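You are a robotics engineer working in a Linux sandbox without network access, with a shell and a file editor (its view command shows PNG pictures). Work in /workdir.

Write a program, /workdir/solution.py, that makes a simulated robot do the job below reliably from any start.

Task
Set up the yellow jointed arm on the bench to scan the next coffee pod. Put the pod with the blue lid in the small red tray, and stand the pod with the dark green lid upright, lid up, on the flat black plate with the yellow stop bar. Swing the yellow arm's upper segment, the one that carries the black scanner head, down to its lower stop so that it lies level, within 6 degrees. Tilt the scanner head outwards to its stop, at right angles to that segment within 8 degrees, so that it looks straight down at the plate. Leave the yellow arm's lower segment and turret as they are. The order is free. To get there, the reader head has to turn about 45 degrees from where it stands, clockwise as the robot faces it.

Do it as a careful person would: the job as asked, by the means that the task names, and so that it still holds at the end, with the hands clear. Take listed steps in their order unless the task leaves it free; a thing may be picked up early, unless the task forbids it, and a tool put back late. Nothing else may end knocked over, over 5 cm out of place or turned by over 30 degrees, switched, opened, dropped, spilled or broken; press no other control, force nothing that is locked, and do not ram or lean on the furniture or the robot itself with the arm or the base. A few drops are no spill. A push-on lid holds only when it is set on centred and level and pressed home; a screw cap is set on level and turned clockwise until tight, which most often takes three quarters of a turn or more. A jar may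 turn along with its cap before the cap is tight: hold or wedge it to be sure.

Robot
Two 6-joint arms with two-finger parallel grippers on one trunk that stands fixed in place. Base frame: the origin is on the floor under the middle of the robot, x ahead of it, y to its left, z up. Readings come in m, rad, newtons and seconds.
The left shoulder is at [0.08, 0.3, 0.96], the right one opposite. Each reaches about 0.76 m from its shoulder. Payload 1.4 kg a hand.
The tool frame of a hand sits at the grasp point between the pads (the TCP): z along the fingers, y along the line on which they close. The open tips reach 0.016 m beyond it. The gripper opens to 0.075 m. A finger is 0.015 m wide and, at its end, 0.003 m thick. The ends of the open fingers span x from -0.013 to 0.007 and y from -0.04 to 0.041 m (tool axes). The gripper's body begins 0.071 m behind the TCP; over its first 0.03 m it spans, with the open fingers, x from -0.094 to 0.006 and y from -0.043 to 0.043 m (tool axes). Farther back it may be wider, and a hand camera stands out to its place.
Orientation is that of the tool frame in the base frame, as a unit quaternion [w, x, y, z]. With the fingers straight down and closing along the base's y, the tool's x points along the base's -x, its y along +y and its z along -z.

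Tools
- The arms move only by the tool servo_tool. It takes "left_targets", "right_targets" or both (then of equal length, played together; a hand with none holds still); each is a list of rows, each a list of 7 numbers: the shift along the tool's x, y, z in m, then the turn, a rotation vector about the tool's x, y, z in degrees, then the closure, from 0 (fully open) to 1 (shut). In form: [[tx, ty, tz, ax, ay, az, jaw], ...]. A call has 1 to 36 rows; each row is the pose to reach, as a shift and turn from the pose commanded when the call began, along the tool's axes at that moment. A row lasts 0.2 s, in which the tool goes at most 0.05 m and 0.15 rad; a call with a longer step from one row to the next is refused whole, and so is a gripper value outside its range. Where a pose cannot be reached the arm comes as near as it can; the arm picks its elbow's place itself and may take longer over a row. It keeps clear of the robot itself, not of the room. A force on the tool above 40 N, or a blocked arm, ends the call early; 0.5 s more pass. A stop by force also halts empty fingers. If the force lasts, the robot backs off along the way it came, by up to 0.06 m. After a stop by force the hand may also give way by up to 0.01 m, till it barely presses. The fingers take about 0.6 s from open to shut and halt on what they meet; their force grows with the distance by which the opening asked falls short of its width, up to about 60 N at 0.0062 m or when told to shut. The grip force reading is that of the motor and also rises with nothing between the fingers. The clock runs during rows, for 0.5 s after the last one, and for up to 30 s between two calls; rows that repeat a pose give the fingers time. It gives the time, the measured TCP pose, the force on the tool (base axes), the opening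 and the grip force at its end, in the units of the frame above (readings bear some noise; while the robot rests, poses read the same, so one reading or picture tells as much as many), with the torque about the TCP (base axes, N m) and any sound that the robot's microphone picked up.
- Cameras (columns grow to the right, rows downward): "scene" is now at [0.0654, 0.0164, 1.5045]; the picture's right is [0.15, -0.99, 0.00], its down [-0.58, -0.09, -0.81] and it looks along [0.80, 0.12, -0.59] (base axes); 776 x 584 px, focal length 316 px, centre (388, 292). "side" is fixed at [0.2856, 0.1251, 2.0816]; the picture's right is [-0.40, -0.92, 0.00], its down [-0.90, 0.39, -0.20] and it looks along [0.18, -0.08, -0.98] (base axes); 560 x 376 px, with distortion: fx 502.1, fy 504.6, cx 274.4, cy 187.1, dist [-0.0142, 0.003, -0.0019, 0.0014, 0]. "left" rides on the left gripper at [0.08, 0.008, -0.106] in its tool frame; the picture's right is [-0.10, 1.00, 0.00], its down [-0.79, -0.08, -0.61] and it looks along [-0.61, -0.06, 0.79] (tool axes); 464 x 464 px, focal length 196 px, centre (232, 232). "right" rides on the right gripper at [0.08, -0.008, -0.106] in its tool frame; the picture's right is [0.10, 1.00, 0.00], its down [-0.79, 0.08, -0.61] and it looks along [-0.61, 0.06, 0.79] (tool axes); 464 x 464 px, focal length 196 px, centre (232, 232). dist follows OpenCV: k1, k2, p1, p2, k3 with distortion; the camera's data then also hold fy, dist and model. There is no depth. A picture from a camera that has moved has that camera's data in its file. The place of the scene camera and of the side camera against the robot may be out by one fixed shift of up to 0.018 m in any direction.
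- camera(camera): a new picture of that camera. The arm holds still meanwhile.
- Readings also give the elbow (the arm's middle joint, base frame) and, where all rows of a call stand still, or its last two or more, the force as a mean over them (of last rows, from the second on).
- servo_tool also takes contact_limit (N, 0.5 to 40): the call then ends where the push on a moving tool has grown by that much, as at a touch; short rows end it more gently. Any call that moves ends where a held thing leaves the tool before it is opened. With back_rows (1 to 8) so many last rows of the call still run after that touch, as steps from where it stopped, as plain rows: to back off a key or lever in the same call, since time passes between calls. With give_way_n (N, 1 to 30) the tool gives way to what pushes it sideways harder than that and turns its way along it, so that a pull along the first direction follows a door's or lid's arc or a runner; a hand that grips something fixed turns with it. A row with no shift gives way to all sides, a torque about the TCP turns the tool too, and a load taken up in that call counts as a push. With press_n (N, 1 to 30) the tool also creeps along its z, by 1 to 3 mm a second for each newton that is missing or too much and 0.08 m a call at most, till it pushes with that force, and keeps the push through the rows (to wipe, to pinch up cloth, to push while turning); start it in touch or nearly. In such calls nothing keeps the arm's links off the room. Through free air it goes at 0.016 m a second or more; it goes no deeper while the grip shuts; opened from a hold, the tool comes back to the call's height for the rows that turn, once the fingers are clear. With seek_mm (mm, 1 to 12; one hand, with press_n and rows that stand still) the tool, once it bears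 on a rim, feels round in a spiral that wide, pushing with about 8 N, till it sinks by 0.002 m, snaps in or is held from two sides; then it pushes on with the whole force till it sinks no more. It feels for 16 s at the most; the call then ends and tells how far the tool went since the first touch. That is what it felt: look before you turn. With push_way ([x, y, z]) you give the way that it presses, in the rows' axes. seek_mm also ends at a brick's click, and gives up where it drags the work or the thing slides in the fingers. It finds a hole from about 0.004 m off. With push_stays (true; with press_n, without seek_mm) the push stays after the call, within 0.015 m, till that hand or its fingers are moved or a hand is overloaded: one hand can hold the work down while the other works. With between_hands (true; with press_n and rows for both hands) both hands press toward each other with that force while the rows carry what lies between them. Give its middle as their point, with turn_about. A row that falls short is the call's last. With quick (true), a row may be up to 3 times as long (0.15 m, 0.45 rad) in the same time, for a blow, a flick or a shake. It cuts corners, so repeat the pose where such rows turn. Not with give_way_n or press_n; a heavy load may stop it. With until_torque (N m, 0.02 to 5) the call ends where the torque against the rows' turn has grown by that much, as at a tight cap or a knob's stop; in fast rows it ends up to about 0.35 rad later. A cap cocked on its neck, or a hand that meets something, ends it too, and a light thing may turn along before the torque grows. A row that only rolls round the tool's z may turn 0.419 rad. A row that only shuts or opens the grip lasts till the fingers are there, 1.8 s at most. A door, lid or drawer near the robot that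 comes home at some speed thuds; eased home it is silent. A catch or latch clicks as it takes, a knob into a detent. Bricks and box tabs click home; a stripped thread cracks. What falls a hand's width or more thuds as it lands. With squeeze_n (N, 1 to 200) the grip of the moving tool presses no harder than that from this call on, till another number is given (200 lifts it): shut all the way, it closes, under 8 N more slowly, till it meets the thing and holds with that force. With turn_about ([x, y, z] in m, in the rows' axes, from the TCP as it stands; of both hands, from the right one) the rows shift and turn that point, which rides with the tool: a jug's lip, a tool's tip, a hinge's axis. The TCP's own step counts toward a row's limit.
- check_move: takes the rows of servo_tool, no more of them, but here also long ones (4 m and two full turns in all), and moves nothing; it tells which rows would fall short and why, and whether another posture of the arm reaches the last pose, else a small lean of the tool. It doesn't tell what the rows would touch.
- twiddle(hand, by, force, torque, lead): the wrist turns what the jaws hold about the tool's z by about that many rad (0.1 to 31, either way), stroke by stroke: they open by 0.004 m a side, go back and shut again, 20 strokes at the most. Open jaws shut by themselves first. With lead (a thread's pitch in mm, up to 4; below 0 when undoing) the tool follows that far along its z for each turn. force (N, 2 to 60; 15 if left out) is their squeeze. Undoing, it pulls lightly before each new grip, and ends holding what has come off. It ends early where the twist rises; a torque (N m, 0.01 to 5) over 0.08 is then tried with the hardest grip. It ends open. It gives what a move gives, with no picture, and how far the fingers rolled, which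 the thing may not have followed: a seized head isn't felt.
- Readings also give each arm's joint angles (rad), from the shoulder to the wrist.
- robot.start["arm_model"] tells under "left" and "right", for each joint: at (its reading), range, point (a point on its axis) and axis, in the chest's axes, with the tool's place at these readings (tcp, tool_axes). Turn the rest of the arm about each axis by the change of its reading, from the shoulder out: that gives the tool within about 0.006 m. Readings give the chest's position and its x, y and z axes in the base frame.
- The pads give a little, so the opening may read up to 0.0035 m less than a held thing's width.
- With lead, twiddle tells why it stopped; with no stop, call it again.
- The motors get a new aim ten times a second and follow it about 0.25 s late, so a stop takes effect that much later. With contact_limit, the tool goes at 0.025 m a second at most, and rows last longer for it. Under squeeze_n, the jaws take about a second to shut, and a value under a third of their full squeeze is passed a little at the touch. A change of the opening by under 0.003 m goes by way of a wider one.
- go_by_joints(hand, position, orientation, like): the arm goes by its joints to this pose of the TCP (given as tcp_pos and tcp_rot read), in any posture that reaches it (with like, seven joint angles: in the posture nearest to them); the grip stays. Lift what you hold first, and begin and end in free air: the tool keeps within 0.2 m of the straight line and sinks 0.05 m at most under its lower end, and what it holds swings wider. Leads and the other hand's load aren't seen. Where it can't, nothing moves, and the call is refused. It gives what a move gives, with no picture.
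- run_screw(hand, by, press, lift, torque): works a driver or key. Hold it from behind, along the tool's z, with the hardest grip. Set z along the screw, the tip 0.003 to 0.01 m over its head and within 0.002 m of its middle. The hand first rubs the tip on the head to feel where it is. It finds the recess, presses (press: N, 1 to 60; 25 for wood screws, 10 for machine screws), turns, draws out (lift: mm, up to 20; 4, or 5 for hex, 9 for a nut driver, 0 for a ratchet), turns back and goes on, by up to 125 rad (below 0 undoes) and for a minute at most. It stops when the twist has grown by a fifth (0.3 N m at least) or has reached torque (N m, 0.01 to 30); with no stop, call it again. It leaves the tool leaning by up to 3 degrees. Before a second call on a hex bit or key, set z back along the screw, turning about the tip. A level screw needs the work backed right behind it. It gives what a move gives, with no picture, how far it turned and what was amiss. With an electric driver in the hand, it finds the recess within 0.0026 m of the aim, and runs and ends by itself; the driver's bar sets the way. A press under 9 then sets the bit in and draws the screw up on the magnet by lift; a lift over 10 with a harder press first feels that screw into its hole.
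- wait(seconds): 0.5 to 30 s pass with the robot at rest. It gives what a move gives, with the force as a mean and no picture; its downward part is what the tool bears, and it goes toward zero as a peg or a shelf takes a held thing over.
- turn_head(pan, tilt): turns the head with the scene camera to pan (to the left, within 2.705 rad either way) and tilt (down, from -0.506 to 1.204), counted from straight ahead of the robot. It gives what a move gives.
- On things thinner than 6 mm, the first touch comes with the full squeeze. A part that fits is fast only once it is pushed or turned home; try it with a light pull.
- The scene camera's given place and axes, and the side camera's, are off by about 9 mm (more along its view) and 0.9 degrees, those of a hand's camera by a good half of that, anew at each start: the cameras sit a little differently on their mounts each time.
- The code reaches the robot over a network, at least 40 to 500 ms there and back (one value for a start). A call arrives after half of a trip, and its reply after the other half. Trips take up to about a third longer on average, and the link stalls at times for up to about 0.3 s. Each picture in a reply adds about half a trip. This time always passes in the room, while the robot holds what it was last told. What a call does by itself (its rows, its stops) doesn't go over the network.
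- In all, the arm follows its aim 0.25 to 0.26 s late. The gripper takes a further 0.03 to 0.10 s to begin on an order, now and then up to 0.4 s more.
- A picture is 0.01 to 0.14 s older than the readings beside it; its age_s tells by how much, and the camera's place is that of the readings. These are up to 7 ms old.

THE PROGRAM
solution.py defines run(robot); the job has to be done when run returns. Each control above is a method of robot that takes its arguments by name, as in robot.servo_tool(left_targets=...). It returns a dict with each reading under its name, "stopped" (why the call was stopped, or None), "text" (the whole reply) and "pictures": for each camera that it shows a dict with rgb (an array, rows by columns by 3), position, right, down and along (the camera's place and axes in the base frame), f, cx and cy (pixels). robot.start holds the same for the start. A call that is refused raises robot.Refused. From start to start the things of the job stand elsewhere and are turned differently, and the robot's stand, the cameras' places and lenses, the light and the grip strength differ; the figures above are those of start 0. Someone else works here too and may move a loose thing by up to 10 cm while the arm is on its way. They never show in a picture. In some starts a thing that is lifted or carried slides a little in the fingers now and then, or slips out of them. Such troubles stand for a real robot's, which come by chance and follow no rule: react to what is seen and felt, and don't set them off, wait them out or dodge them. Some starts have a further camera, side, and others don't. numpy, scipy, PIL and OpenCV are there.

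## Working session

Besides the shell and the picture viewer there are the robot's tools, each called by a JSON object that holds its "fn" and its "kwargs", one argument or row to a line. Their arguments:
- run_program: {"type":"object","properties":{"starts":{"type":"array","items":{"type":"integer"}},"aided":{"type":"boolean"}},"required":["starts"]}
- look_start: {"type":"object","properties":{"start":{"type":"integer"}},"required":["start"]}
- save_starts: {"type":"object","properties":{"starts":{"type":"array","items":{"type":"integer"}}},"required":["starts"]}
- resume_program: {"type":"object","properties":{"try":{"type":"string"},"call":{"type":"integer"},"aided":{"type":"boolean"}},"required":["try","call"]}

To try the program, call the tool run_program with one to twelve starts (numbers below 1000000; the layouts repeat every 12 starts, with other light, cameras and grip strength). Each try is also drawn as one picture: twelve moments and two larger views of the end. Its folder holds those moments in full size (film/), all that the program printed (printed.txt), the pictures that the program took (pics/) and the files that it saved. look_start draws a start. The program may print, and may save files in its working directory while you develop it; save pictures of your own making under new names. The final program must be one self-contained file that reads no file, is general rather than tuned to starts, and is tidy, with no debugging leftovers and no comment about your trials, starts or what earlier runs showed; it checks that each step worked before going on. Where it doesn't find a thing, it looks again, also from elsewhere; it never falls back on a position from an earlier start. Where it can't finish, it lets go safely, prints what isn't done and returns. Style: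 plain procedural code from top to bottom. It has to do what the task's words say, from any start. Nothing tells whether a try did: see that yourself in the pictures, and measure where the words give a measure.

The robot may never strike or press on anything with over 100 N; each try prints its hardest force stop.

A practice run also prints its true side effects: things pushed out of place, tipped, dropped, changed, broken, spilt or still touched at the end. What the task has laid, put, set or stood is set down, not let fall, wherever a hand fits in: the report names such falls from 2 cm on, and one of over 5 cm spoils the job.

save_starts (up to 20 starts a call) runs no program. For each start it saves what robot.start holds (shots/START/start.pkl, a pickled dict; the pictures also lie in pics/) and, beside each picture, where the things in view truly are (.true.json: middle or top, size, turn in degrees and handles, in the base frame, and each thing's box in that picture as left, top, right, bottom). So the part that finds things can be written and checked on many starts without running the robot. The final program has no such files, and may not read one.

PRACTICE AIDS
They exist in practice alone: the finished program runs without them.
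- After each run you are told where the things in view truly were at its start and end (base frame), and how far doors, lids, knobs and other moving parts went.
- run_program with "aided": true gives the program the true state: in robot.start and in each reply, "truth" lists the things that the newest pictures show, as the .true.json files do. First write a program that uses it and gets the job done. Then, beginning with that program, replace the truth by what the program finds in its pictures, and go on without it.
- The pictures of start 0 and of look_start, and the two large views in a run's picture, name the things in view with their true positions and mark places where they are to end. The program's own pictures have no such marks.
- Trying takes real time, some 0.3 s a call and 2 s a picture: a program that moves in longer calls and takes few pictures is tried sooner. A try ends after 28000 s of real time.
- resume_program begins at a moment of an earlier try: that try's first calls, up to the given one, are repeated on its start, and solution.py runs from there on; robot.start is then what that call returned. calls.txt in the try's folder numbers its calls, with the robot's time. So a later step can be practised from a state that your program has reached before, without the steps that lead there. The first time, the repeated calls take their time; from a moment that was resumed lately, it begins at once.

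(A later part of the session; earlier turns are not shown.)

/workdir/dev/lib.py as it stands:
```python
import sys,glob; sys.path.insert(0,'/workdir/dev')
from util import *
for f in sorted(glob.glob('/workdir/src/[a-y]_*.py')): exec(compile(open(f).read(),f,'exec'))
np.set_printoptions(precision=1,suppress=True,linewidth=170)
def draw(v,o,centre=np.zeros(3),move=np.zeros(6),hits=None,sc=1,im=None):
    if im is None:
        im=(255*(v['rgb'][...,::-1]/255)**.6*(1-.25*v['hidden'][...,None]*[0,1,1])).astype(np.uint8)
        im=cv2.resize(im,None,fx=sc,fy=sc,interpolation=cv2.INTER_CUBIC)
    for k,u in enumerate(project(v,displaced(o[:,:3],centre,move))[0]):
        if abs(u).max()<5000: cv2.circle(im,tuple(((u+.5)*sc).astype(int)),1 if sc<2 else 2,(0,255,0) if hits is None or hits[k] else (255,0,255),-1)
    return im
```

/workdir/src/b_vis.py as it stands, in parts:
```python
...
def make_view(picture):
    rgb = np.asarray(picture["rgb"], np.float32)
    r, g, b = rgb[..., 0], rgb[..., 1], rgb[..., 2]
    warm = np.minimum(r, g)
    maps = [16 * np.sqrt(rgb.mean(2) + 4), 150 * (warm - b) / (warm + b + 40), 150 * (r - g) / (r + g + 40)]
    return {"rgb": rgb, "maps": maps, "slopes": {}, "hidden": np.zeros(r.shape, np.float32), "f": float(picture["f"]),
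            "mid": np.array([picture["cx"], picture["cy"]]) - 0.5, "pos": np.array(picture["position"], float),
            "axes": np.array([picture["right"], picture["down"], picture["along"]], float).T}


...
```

View /workdir/v/a.png

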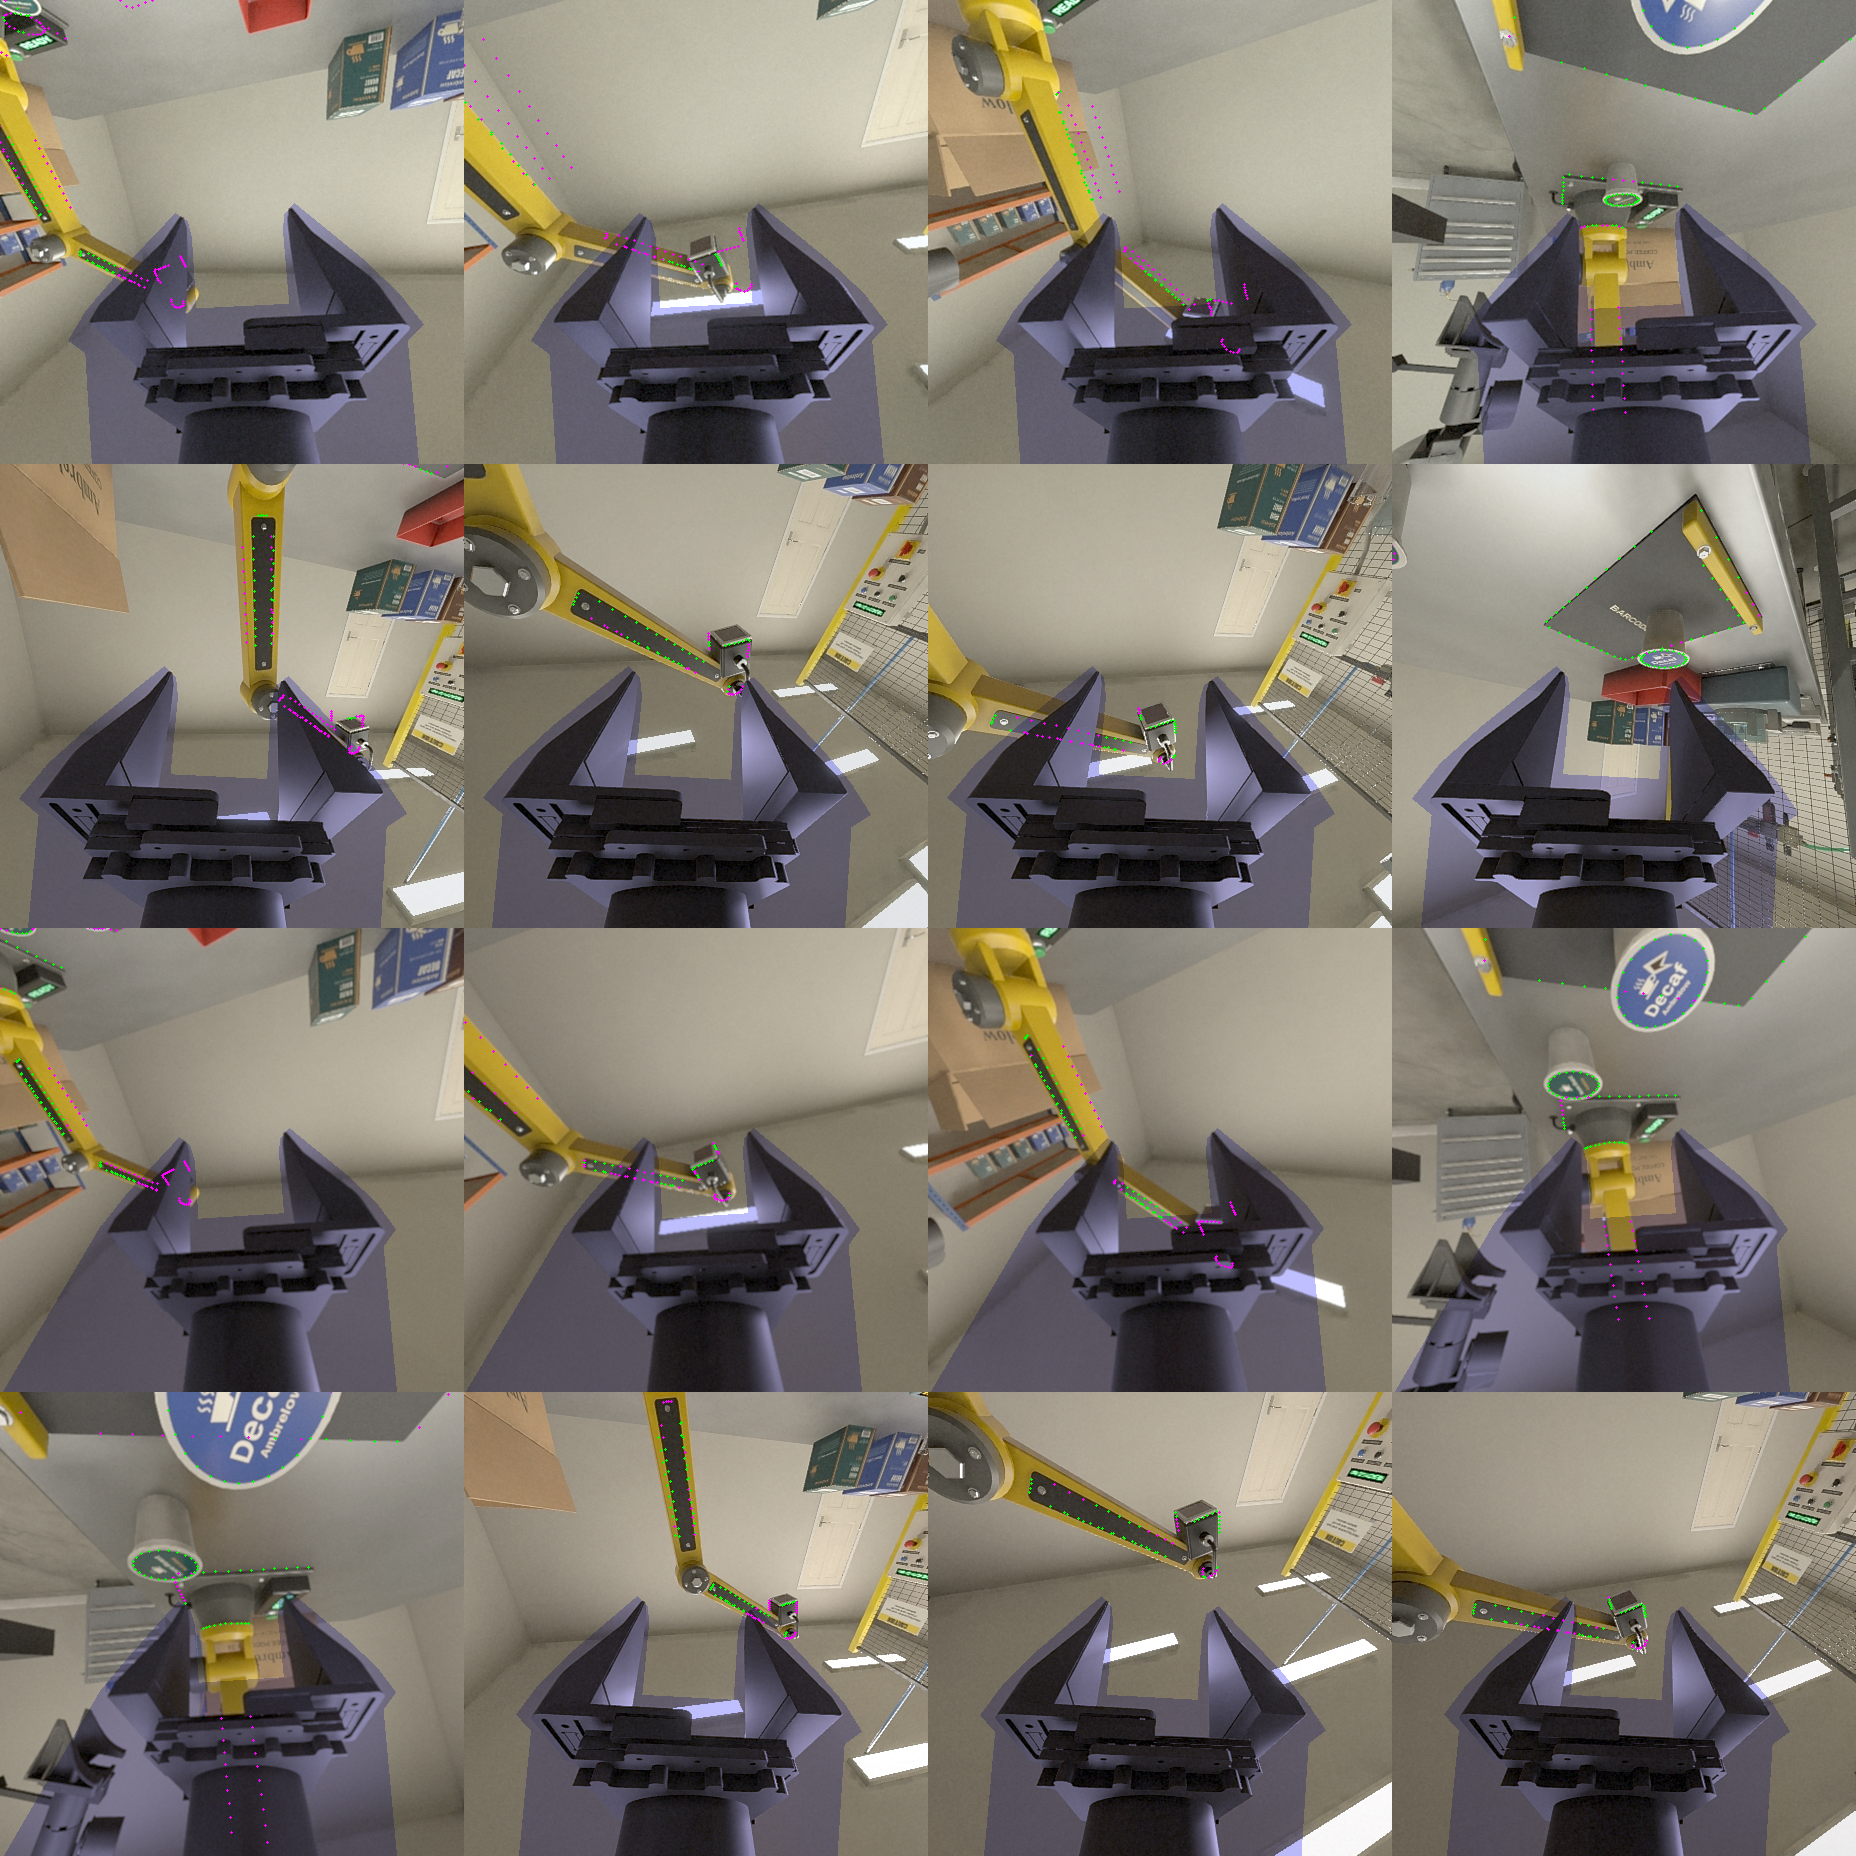

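```bash
cd /workdir; ls src; sed -i 's/@ np.cross(side, along) for c in corners/@ np.cross(along, side) for c in corners/' src/c_shapes.py; python dev/bundle2.py | tail -52
```

```text
a_head.py
b_vis.py
c_shapes.py
003_start8 right 63 69 [  80.7   -8.  -100.6] [-0.2  0.   0. ]
30.36713147163391 44
0.32507318529940943
0.2785191721765397
0.2658298363854996
0.24686774895438612
0.2401935870355654
{'ux': 0.0166, 'uw': 0.0085, 'uh': 0.0162, 'u0': 0.0388, 'lx': 0.0197, 'lw': 0.0115, 'lh': 0.0216, 'l0': 0.0456, 'px0': -0.098, 'bx': -0.0904, 'bz': 0.0172, 'wx': 0.0233, 'wr': 0.012, 'hx': 0.0194, 'hw': 0.0201, 'h1': 0.07, 'tr': 0.0393, 'tz': 0.0642}
003_start4scene [ 2.2 -7.4 10.6] [ 0.3  0.6 -0.6] 239 251
003_start4left [  6.4 -20.8   7.1] [-3.9 -4.7 -0.6] 65 87
003_start4left [-6.5  4.4 13.4] [-4.3 -2.8 -2.6] 40 57
003_start4left [-5.2 -9.3 16.6] [-2.1 -3.3 -0.3] 51 66
003_start4left [-4.3 -3.7  4.8] [-3.1 -2.9 -0. ] 119 129
003_start4left [-6.  -3.8  4.3] [-2.6 -3.5  0.1] 118 121
003_start4left [-3.3 -8.2  7.7] [-2.7 -3.5 -0.7] 74 82
003_start4left [  2.2 -10.4  11. ] [-2.3 -1.8 -1.6] 52 64
003_start4left [-4.  -3.4  4.4] [-2.7 -3.6 -0.1] 89 93
003_start4left [-5.3 -4.9  4.2] [-3.1 -3.2 -0.3] 127 138
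003_start4right [-8.8 -0.4  8.4] [ 1.9 -2.7 -0.1] 60 68
003_start4right [-11.3  -2.7   9.7] [ 3.  -1.4  0.3] 54 63
003_start4right [-5.  -7.2  6.8] [ 3.2 -2.8  1.5] 36 45
003_start4right [-8.7  3.6  7. ] [ 3.3 -1.7 -0.7] 138 152
003_start4right [-10.4   5.    7.9] [ 3.1 -2.  -0.9] 95 106
003_start4right [-9.9  2.9  8.2] [ 3.2 -1.9 -0.4] 65 72
003_start4right [-9.7  4.4  8.7] [ 3.4 -1.5 -0.4] 126 139
003_start8scene [-2.2 -3.5 17. ] [-0.7 -0.4 -0.3] 237 251
003_start8left [  6.1 -13.    5. ] [-6.3  0.1  0.9] 66 90
003_start8left [ 8.4 -6.1 15.5] [-7.3  0.9 -1.3] 41 68
003_start8left [  9.6 -13.3  13.7] [-5.5  2.5 -0.4] 51 69
003_start8left [ 6.7 -8.6 -3.3] [-4.8  1.3  4.3] 108 123
003_start8left [ 6.8 -8.9 -2.2] [-5.1  0.5  4.4] 122 134
003_start8left [ -5.6 -12.9   0.3] [-2.9  3.3  2.9] 84 97
003_start8left [  1.6 -17.6  21.8] [-4.3 -0.6  3.2] 64 82
003_start8left [  1.7 -10.9  -1.6] [-4.   2.1  4.2] 86 106
003_start8left [ 6.8 -9.4 -2.6] [-4.8  1.1  4.1] 107 123
003_start8right [ 5.1 -1.3 -4.6] [-4.4  3.7 -0. ] 95 104
003_start8right [ 8.9 -0.9 -7.9] [-5.2  2.7 -2.1] 55 66
003_start8right [11.   1.6 -5. ] [-3.7  3.1 -1.8] 47 53
003_start8right [11.2 -9.4  1.2] [-3.7  3.1  2.1] 136 156
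003_start8right [  9.  -10.2   1.6] [-3.8  3.4  2.2] 118 143
003_start8right [10.9 -4.5  2.3] [-3.8  2.1  2.1] 78 92
003_start8right [10.3 -9.3  1.5] [-3.8  3.   2.4] 131 142
scene0 [-10.3  -0.4  15.3] [ 0.  -0.1  0.3] 232 251
scene2 [7.5 4.5 8.4] [ 0.2 -0.   0.6] 241 251
scene4 [ 2.  -6.7 10.9] [ 0.3  0.6 -0.6] 239 251
scene6 [-15.5  -0.9  11.4] [ 0.1  0.  -0.2] 197 251
scene8 [-3.6 -3.4 16. ] [-0.6 -0.3 -0.3] 240 251
scene10 [-6.1 -6.8  6.3] [-0.6 -0.2  0.4] 226 251
scene12 [-7.2 -4.9  8.7] [-0.1  0.2  0.4] 232 251
scene14 [13.3  6.   9.2] [ 0.1  0.1 -0.3] 239 251
scene16 [16.1  0.7  4.4] [-0.2 -0.5  0. ] 240 251
scene18 [-7.7 -1.5  8. ] [ 0.1  0.6 -0.2] 229 251
```

View /workdir/v/a.png

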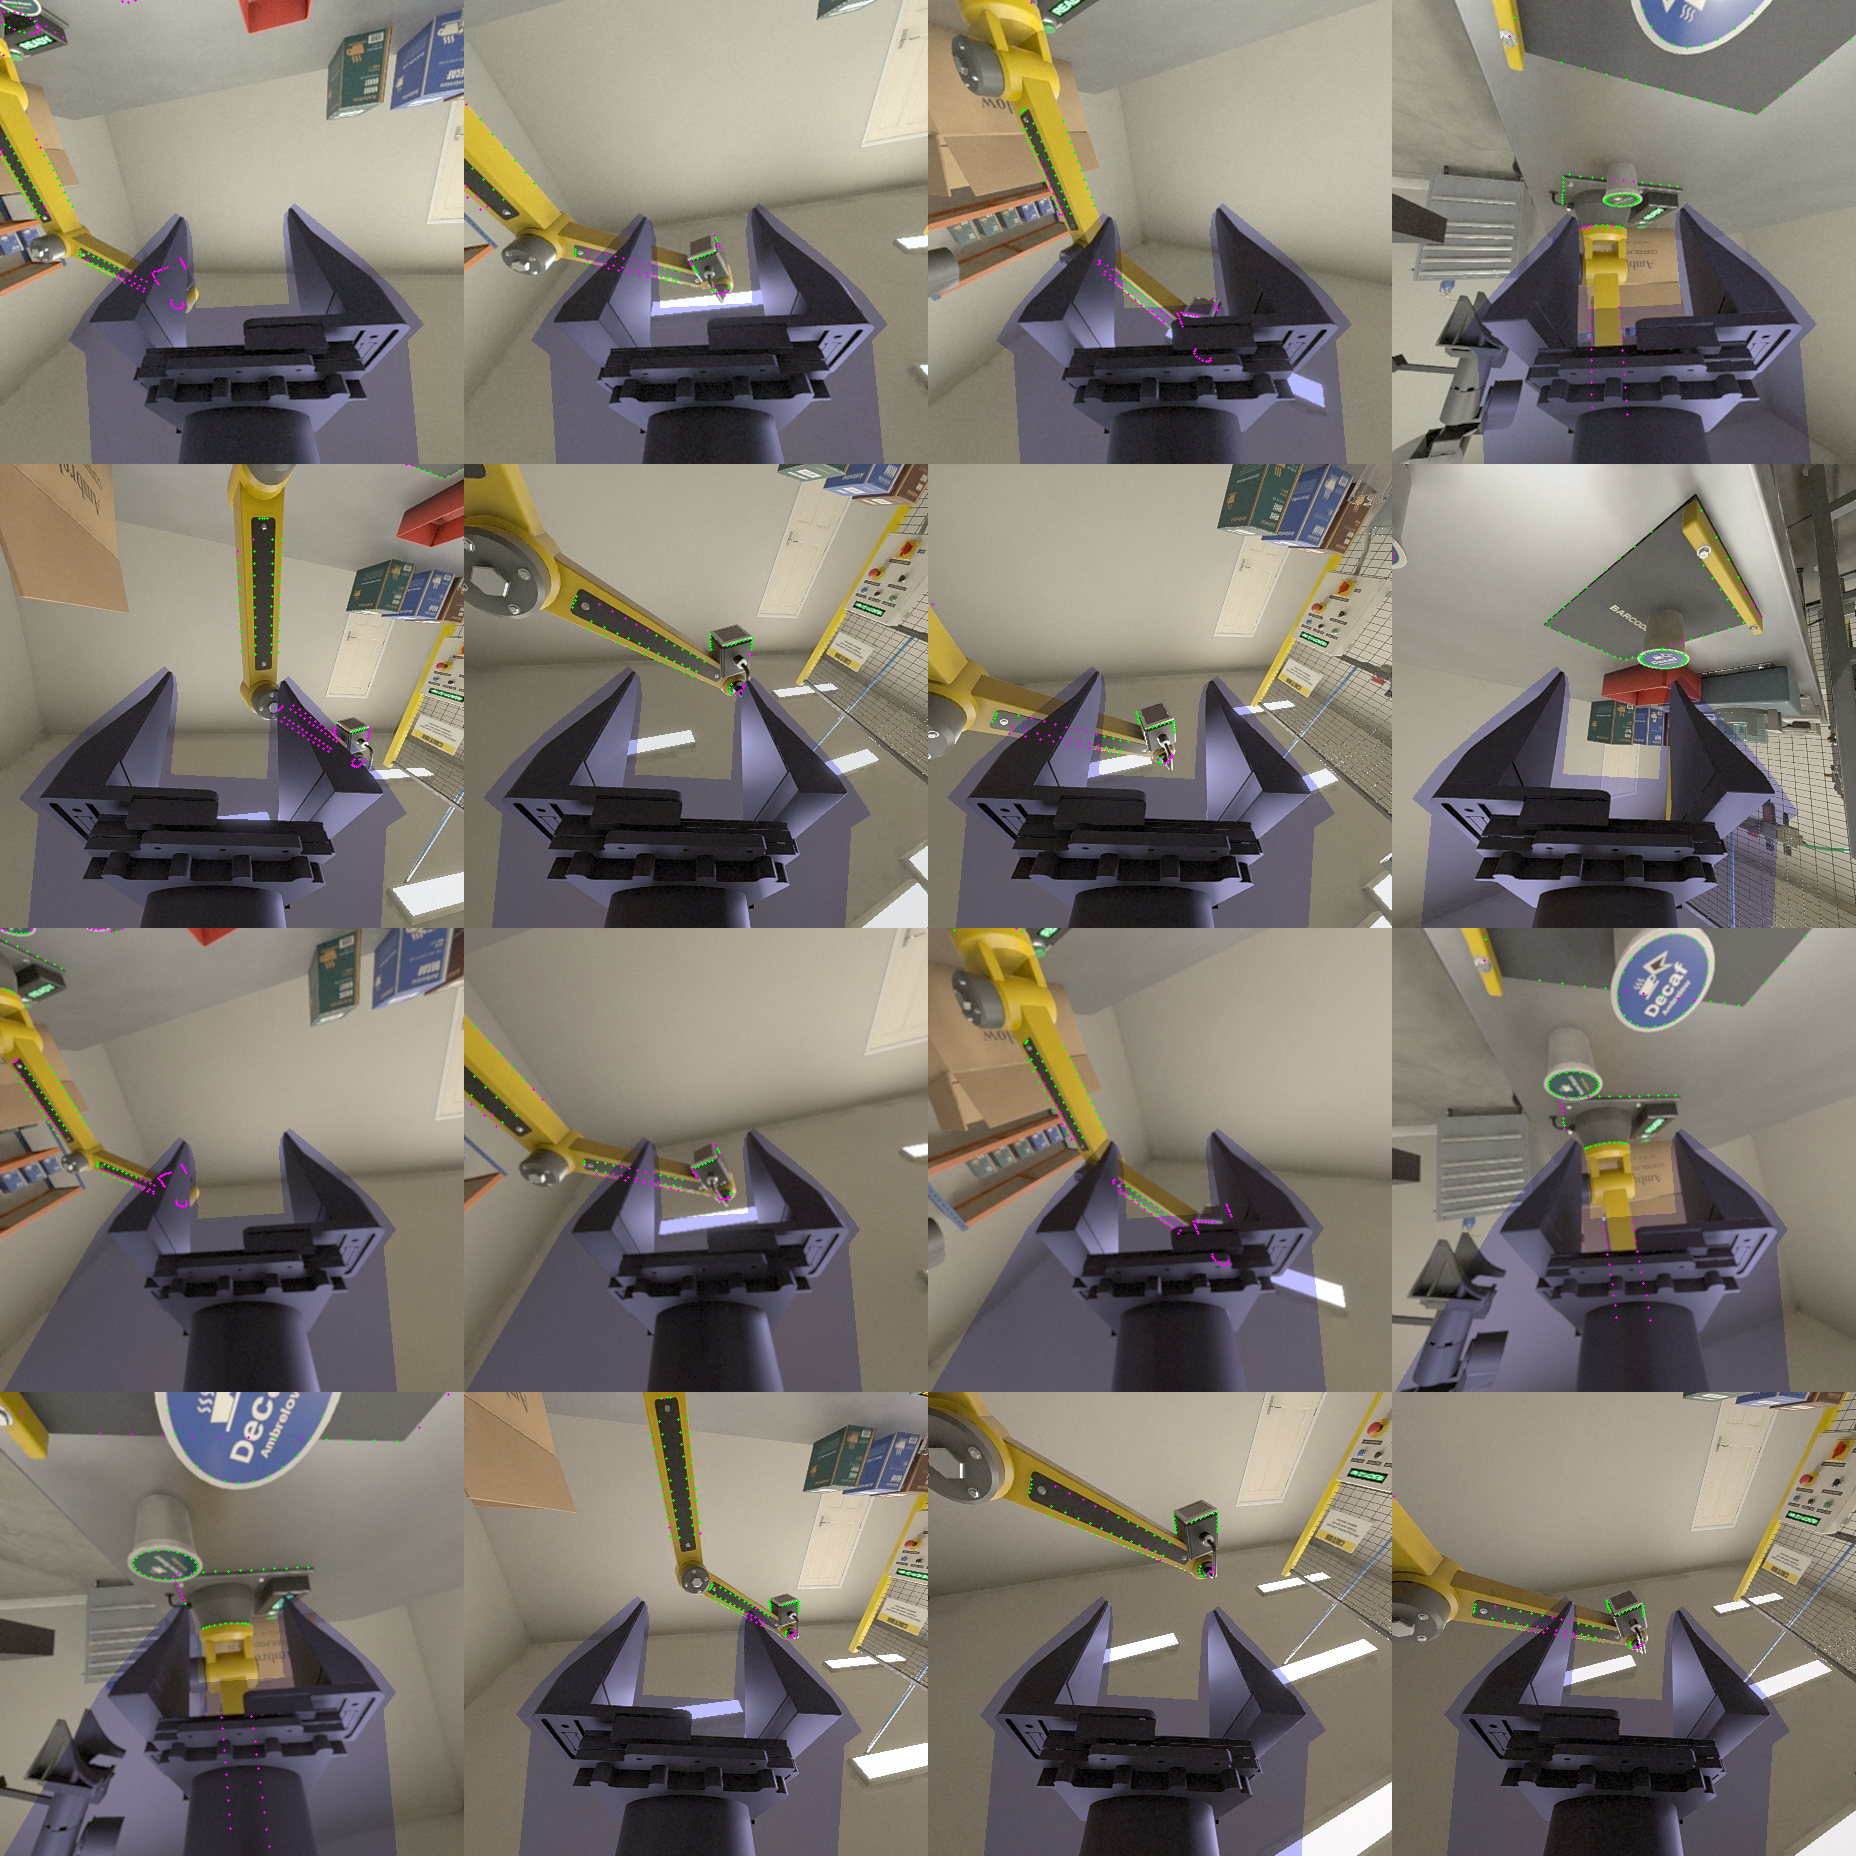

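```bash
cd /workdir; python - <<'E'
s=open('src/b_vis.py').read()
s=s.replace('''    warm = np.minimum(r, g)
    maps = [16 * np.sqrt(rgb.mean(2) + 4), 150 * (warm - b) / (warm + b + 40), 150 * (r - g) / (r + g + 40)]
''','''    gain = 120 / (cv2.GaussianBlur(rgb.mean(2), (0, 0), 12) + 30)
    maps = [16 * np.sqrt(rgb.mean(2) + 4), gain * (np.minimum(r, g) - b), gain * (r - g)]
''')
open('src/b_vis.py','w').write(s)
E
python dev/bundle2.py | tail -46
```

```text
0.18848465870865233
{'ux': 0.0166, 'uw': 0.0103, 'uh': 0.0168, 'u0': 0.0374, 'lx': 0.0193, 'lw': 0.0134, 'lh': 0.0221, 'l0': 0.0437, 'px0': -0.0985, 'bx': -0.0912, 'bz': 0.0165, 'wx': 0.0233, 'wr': 0.0126, 'hx': 0.019, 'hw': 0.0204, 'h1': 0.0703, 'tr': 0.0416, 'tz': 0.064}
003_start4scene [ 2.2 -7.2 10.6] [ 0.3  0.6 -0.7] 242 251
003_start4left [-7.3 -0.7 10.2] [-2.2 -4.  -0.7] 71 72
003_start4left [-10.6   4.1  16.6] [-4.  -1.8 -2.1] 42 57
003_start4left [-5.6 -3.6 15.7] [-3.  -3.3 -0.6] 63 63
003_start4left [-4.8 -4.3  4.5] [-3.  -3.1  0. ] 125 129
003_start4left [-5.4 -3.7  4.3] [-2.6 -3.5  0.1] 118 121
003_start4left [-3.4 -8.   7.9] [-2.7 -3.4 -0.7] 78 82
003_start4left [-0.1 -9.6  6.7] [-3.5 -2.6 -1.2] 56 63
003_start4left [-3.9 -3.3  4.4] [-2.7 -3.6 -0.2] 90 93
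003_start4left [-5.7 -5.5  4. ] [-3.  -3.3 -0.3] 134 139
003_start4right [-8.8 -0.3  9.3] [ 1.8 -2.7 -0. ] 60 68
003_start4right [-11.9  -1.   10.3] [ 3.4 -1.2  0.1] 54 63
003_start4right [-8.5 -6.3 11.1] [ 3.4 -1.5  1.4] 37 44
003_start4right [-8.4  3.9  7.3] [ 3.2 -1.7 -0.7] 140 152
003_start4right [-9.3  3.9  8.1] [ 3.2 -1.9 -0.6] 96 107
003_start4right [-9.5  2.7  8.4] [ 3.2 -1.9 -0.3] 68 72
003_start4right [-10.1   5.1   8.7] [ 3.3 -1.5 -0.4] 130 140
003_start8scene [-1.9 -3.2 17.2] [-0.6 -0.3 -0.3] 234 251
003_start8left [ 7.2 -6.   6.3] [-6.6  0.5  0.6] 77 88
003_start8left [ 7.7 -3.5 16.4] [-7.   1.1 -1.6] 51 67
003_start8left [  8.5 -10.8  11.5] [-5.9  2.4 -0.4] 65 68
003_start8left [ 6.6 -8.9 -3.3] [-4.8  1.3  4.3] 113 123
003_start8left [ 7.3 -8.4 -2.3] [-5.1  0.5  4.2] 122 133
003_start8left [ -5.6 -12.9   0.3] [-2.9  3.3  2.9] 84 97
003_start8left [  1.6 -17.6  21.8] [-4.3 -0.6  3.2] 66 82
003_start8left [  1.7 -10.9  -1.6] [-4.   2.1  4.2] 88 106
003_start8left [ 6.5 -9.7 -2.7] [-4.7  1.1  4.1] 113 123
003_start8right [ 8.7 -3.6 -4.6] [-4.3  3.6  0.5] 96 104
003_start8right [ 9.3 -0.4 -7.5] [-4.8  2.9 -2. ] 60 66
003_start8right [10.7  0.2 -4. ] [-4.1  3.3 -1.6] 46 54
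003_start8right [11.3 -8.7  1.5] [-3.9  3.2  2.1] 145 156
003_start8right [ 9.6 -9.4  1.5] [-3.9  3.5  2. ] 131 142
003_start8right [11.1 -4.6  2.2] [-3.7  2.1  2.1] 77 92
003_start8right [10.2 -8.7  1.4] [-3.9  3.   2.3] 134 142
scene0 [-9.5  0.2 15.8] [ 0.  -0.1  0.2] 232 251
scene2 [7.  4.2 8.4] [ 0.3 -0.   0.6] 244 251
scene4 [ 2.3 -6.9 11.2] [ 0.3  0.7 -0.6] 243 251
scene6 [-12.9  -1.4  12.6] [ 0.   0.2 -0. ] 242 251
scene8 [-3.2 -2.9 16.5] [-0.6 -0.2 -0.4] 240 251
scene10 [-5.5 -6.7  6.7] [-0.6 -0.2  0.4] 243 251
scene12 [-6.3 -5.1  9.1] [-0.1  0.2  0.4] 237 251
scene14 [12.8  5.   9.1] [ 0.2  0.  -0.2] 245 251
scene16 [16.3  0.3  4.5] [-0.2 -0.5  0. ] 243 251
scene18 [-7.9 -2.   8.3] [ 0.1  0.7 -0.2] 241 251
```

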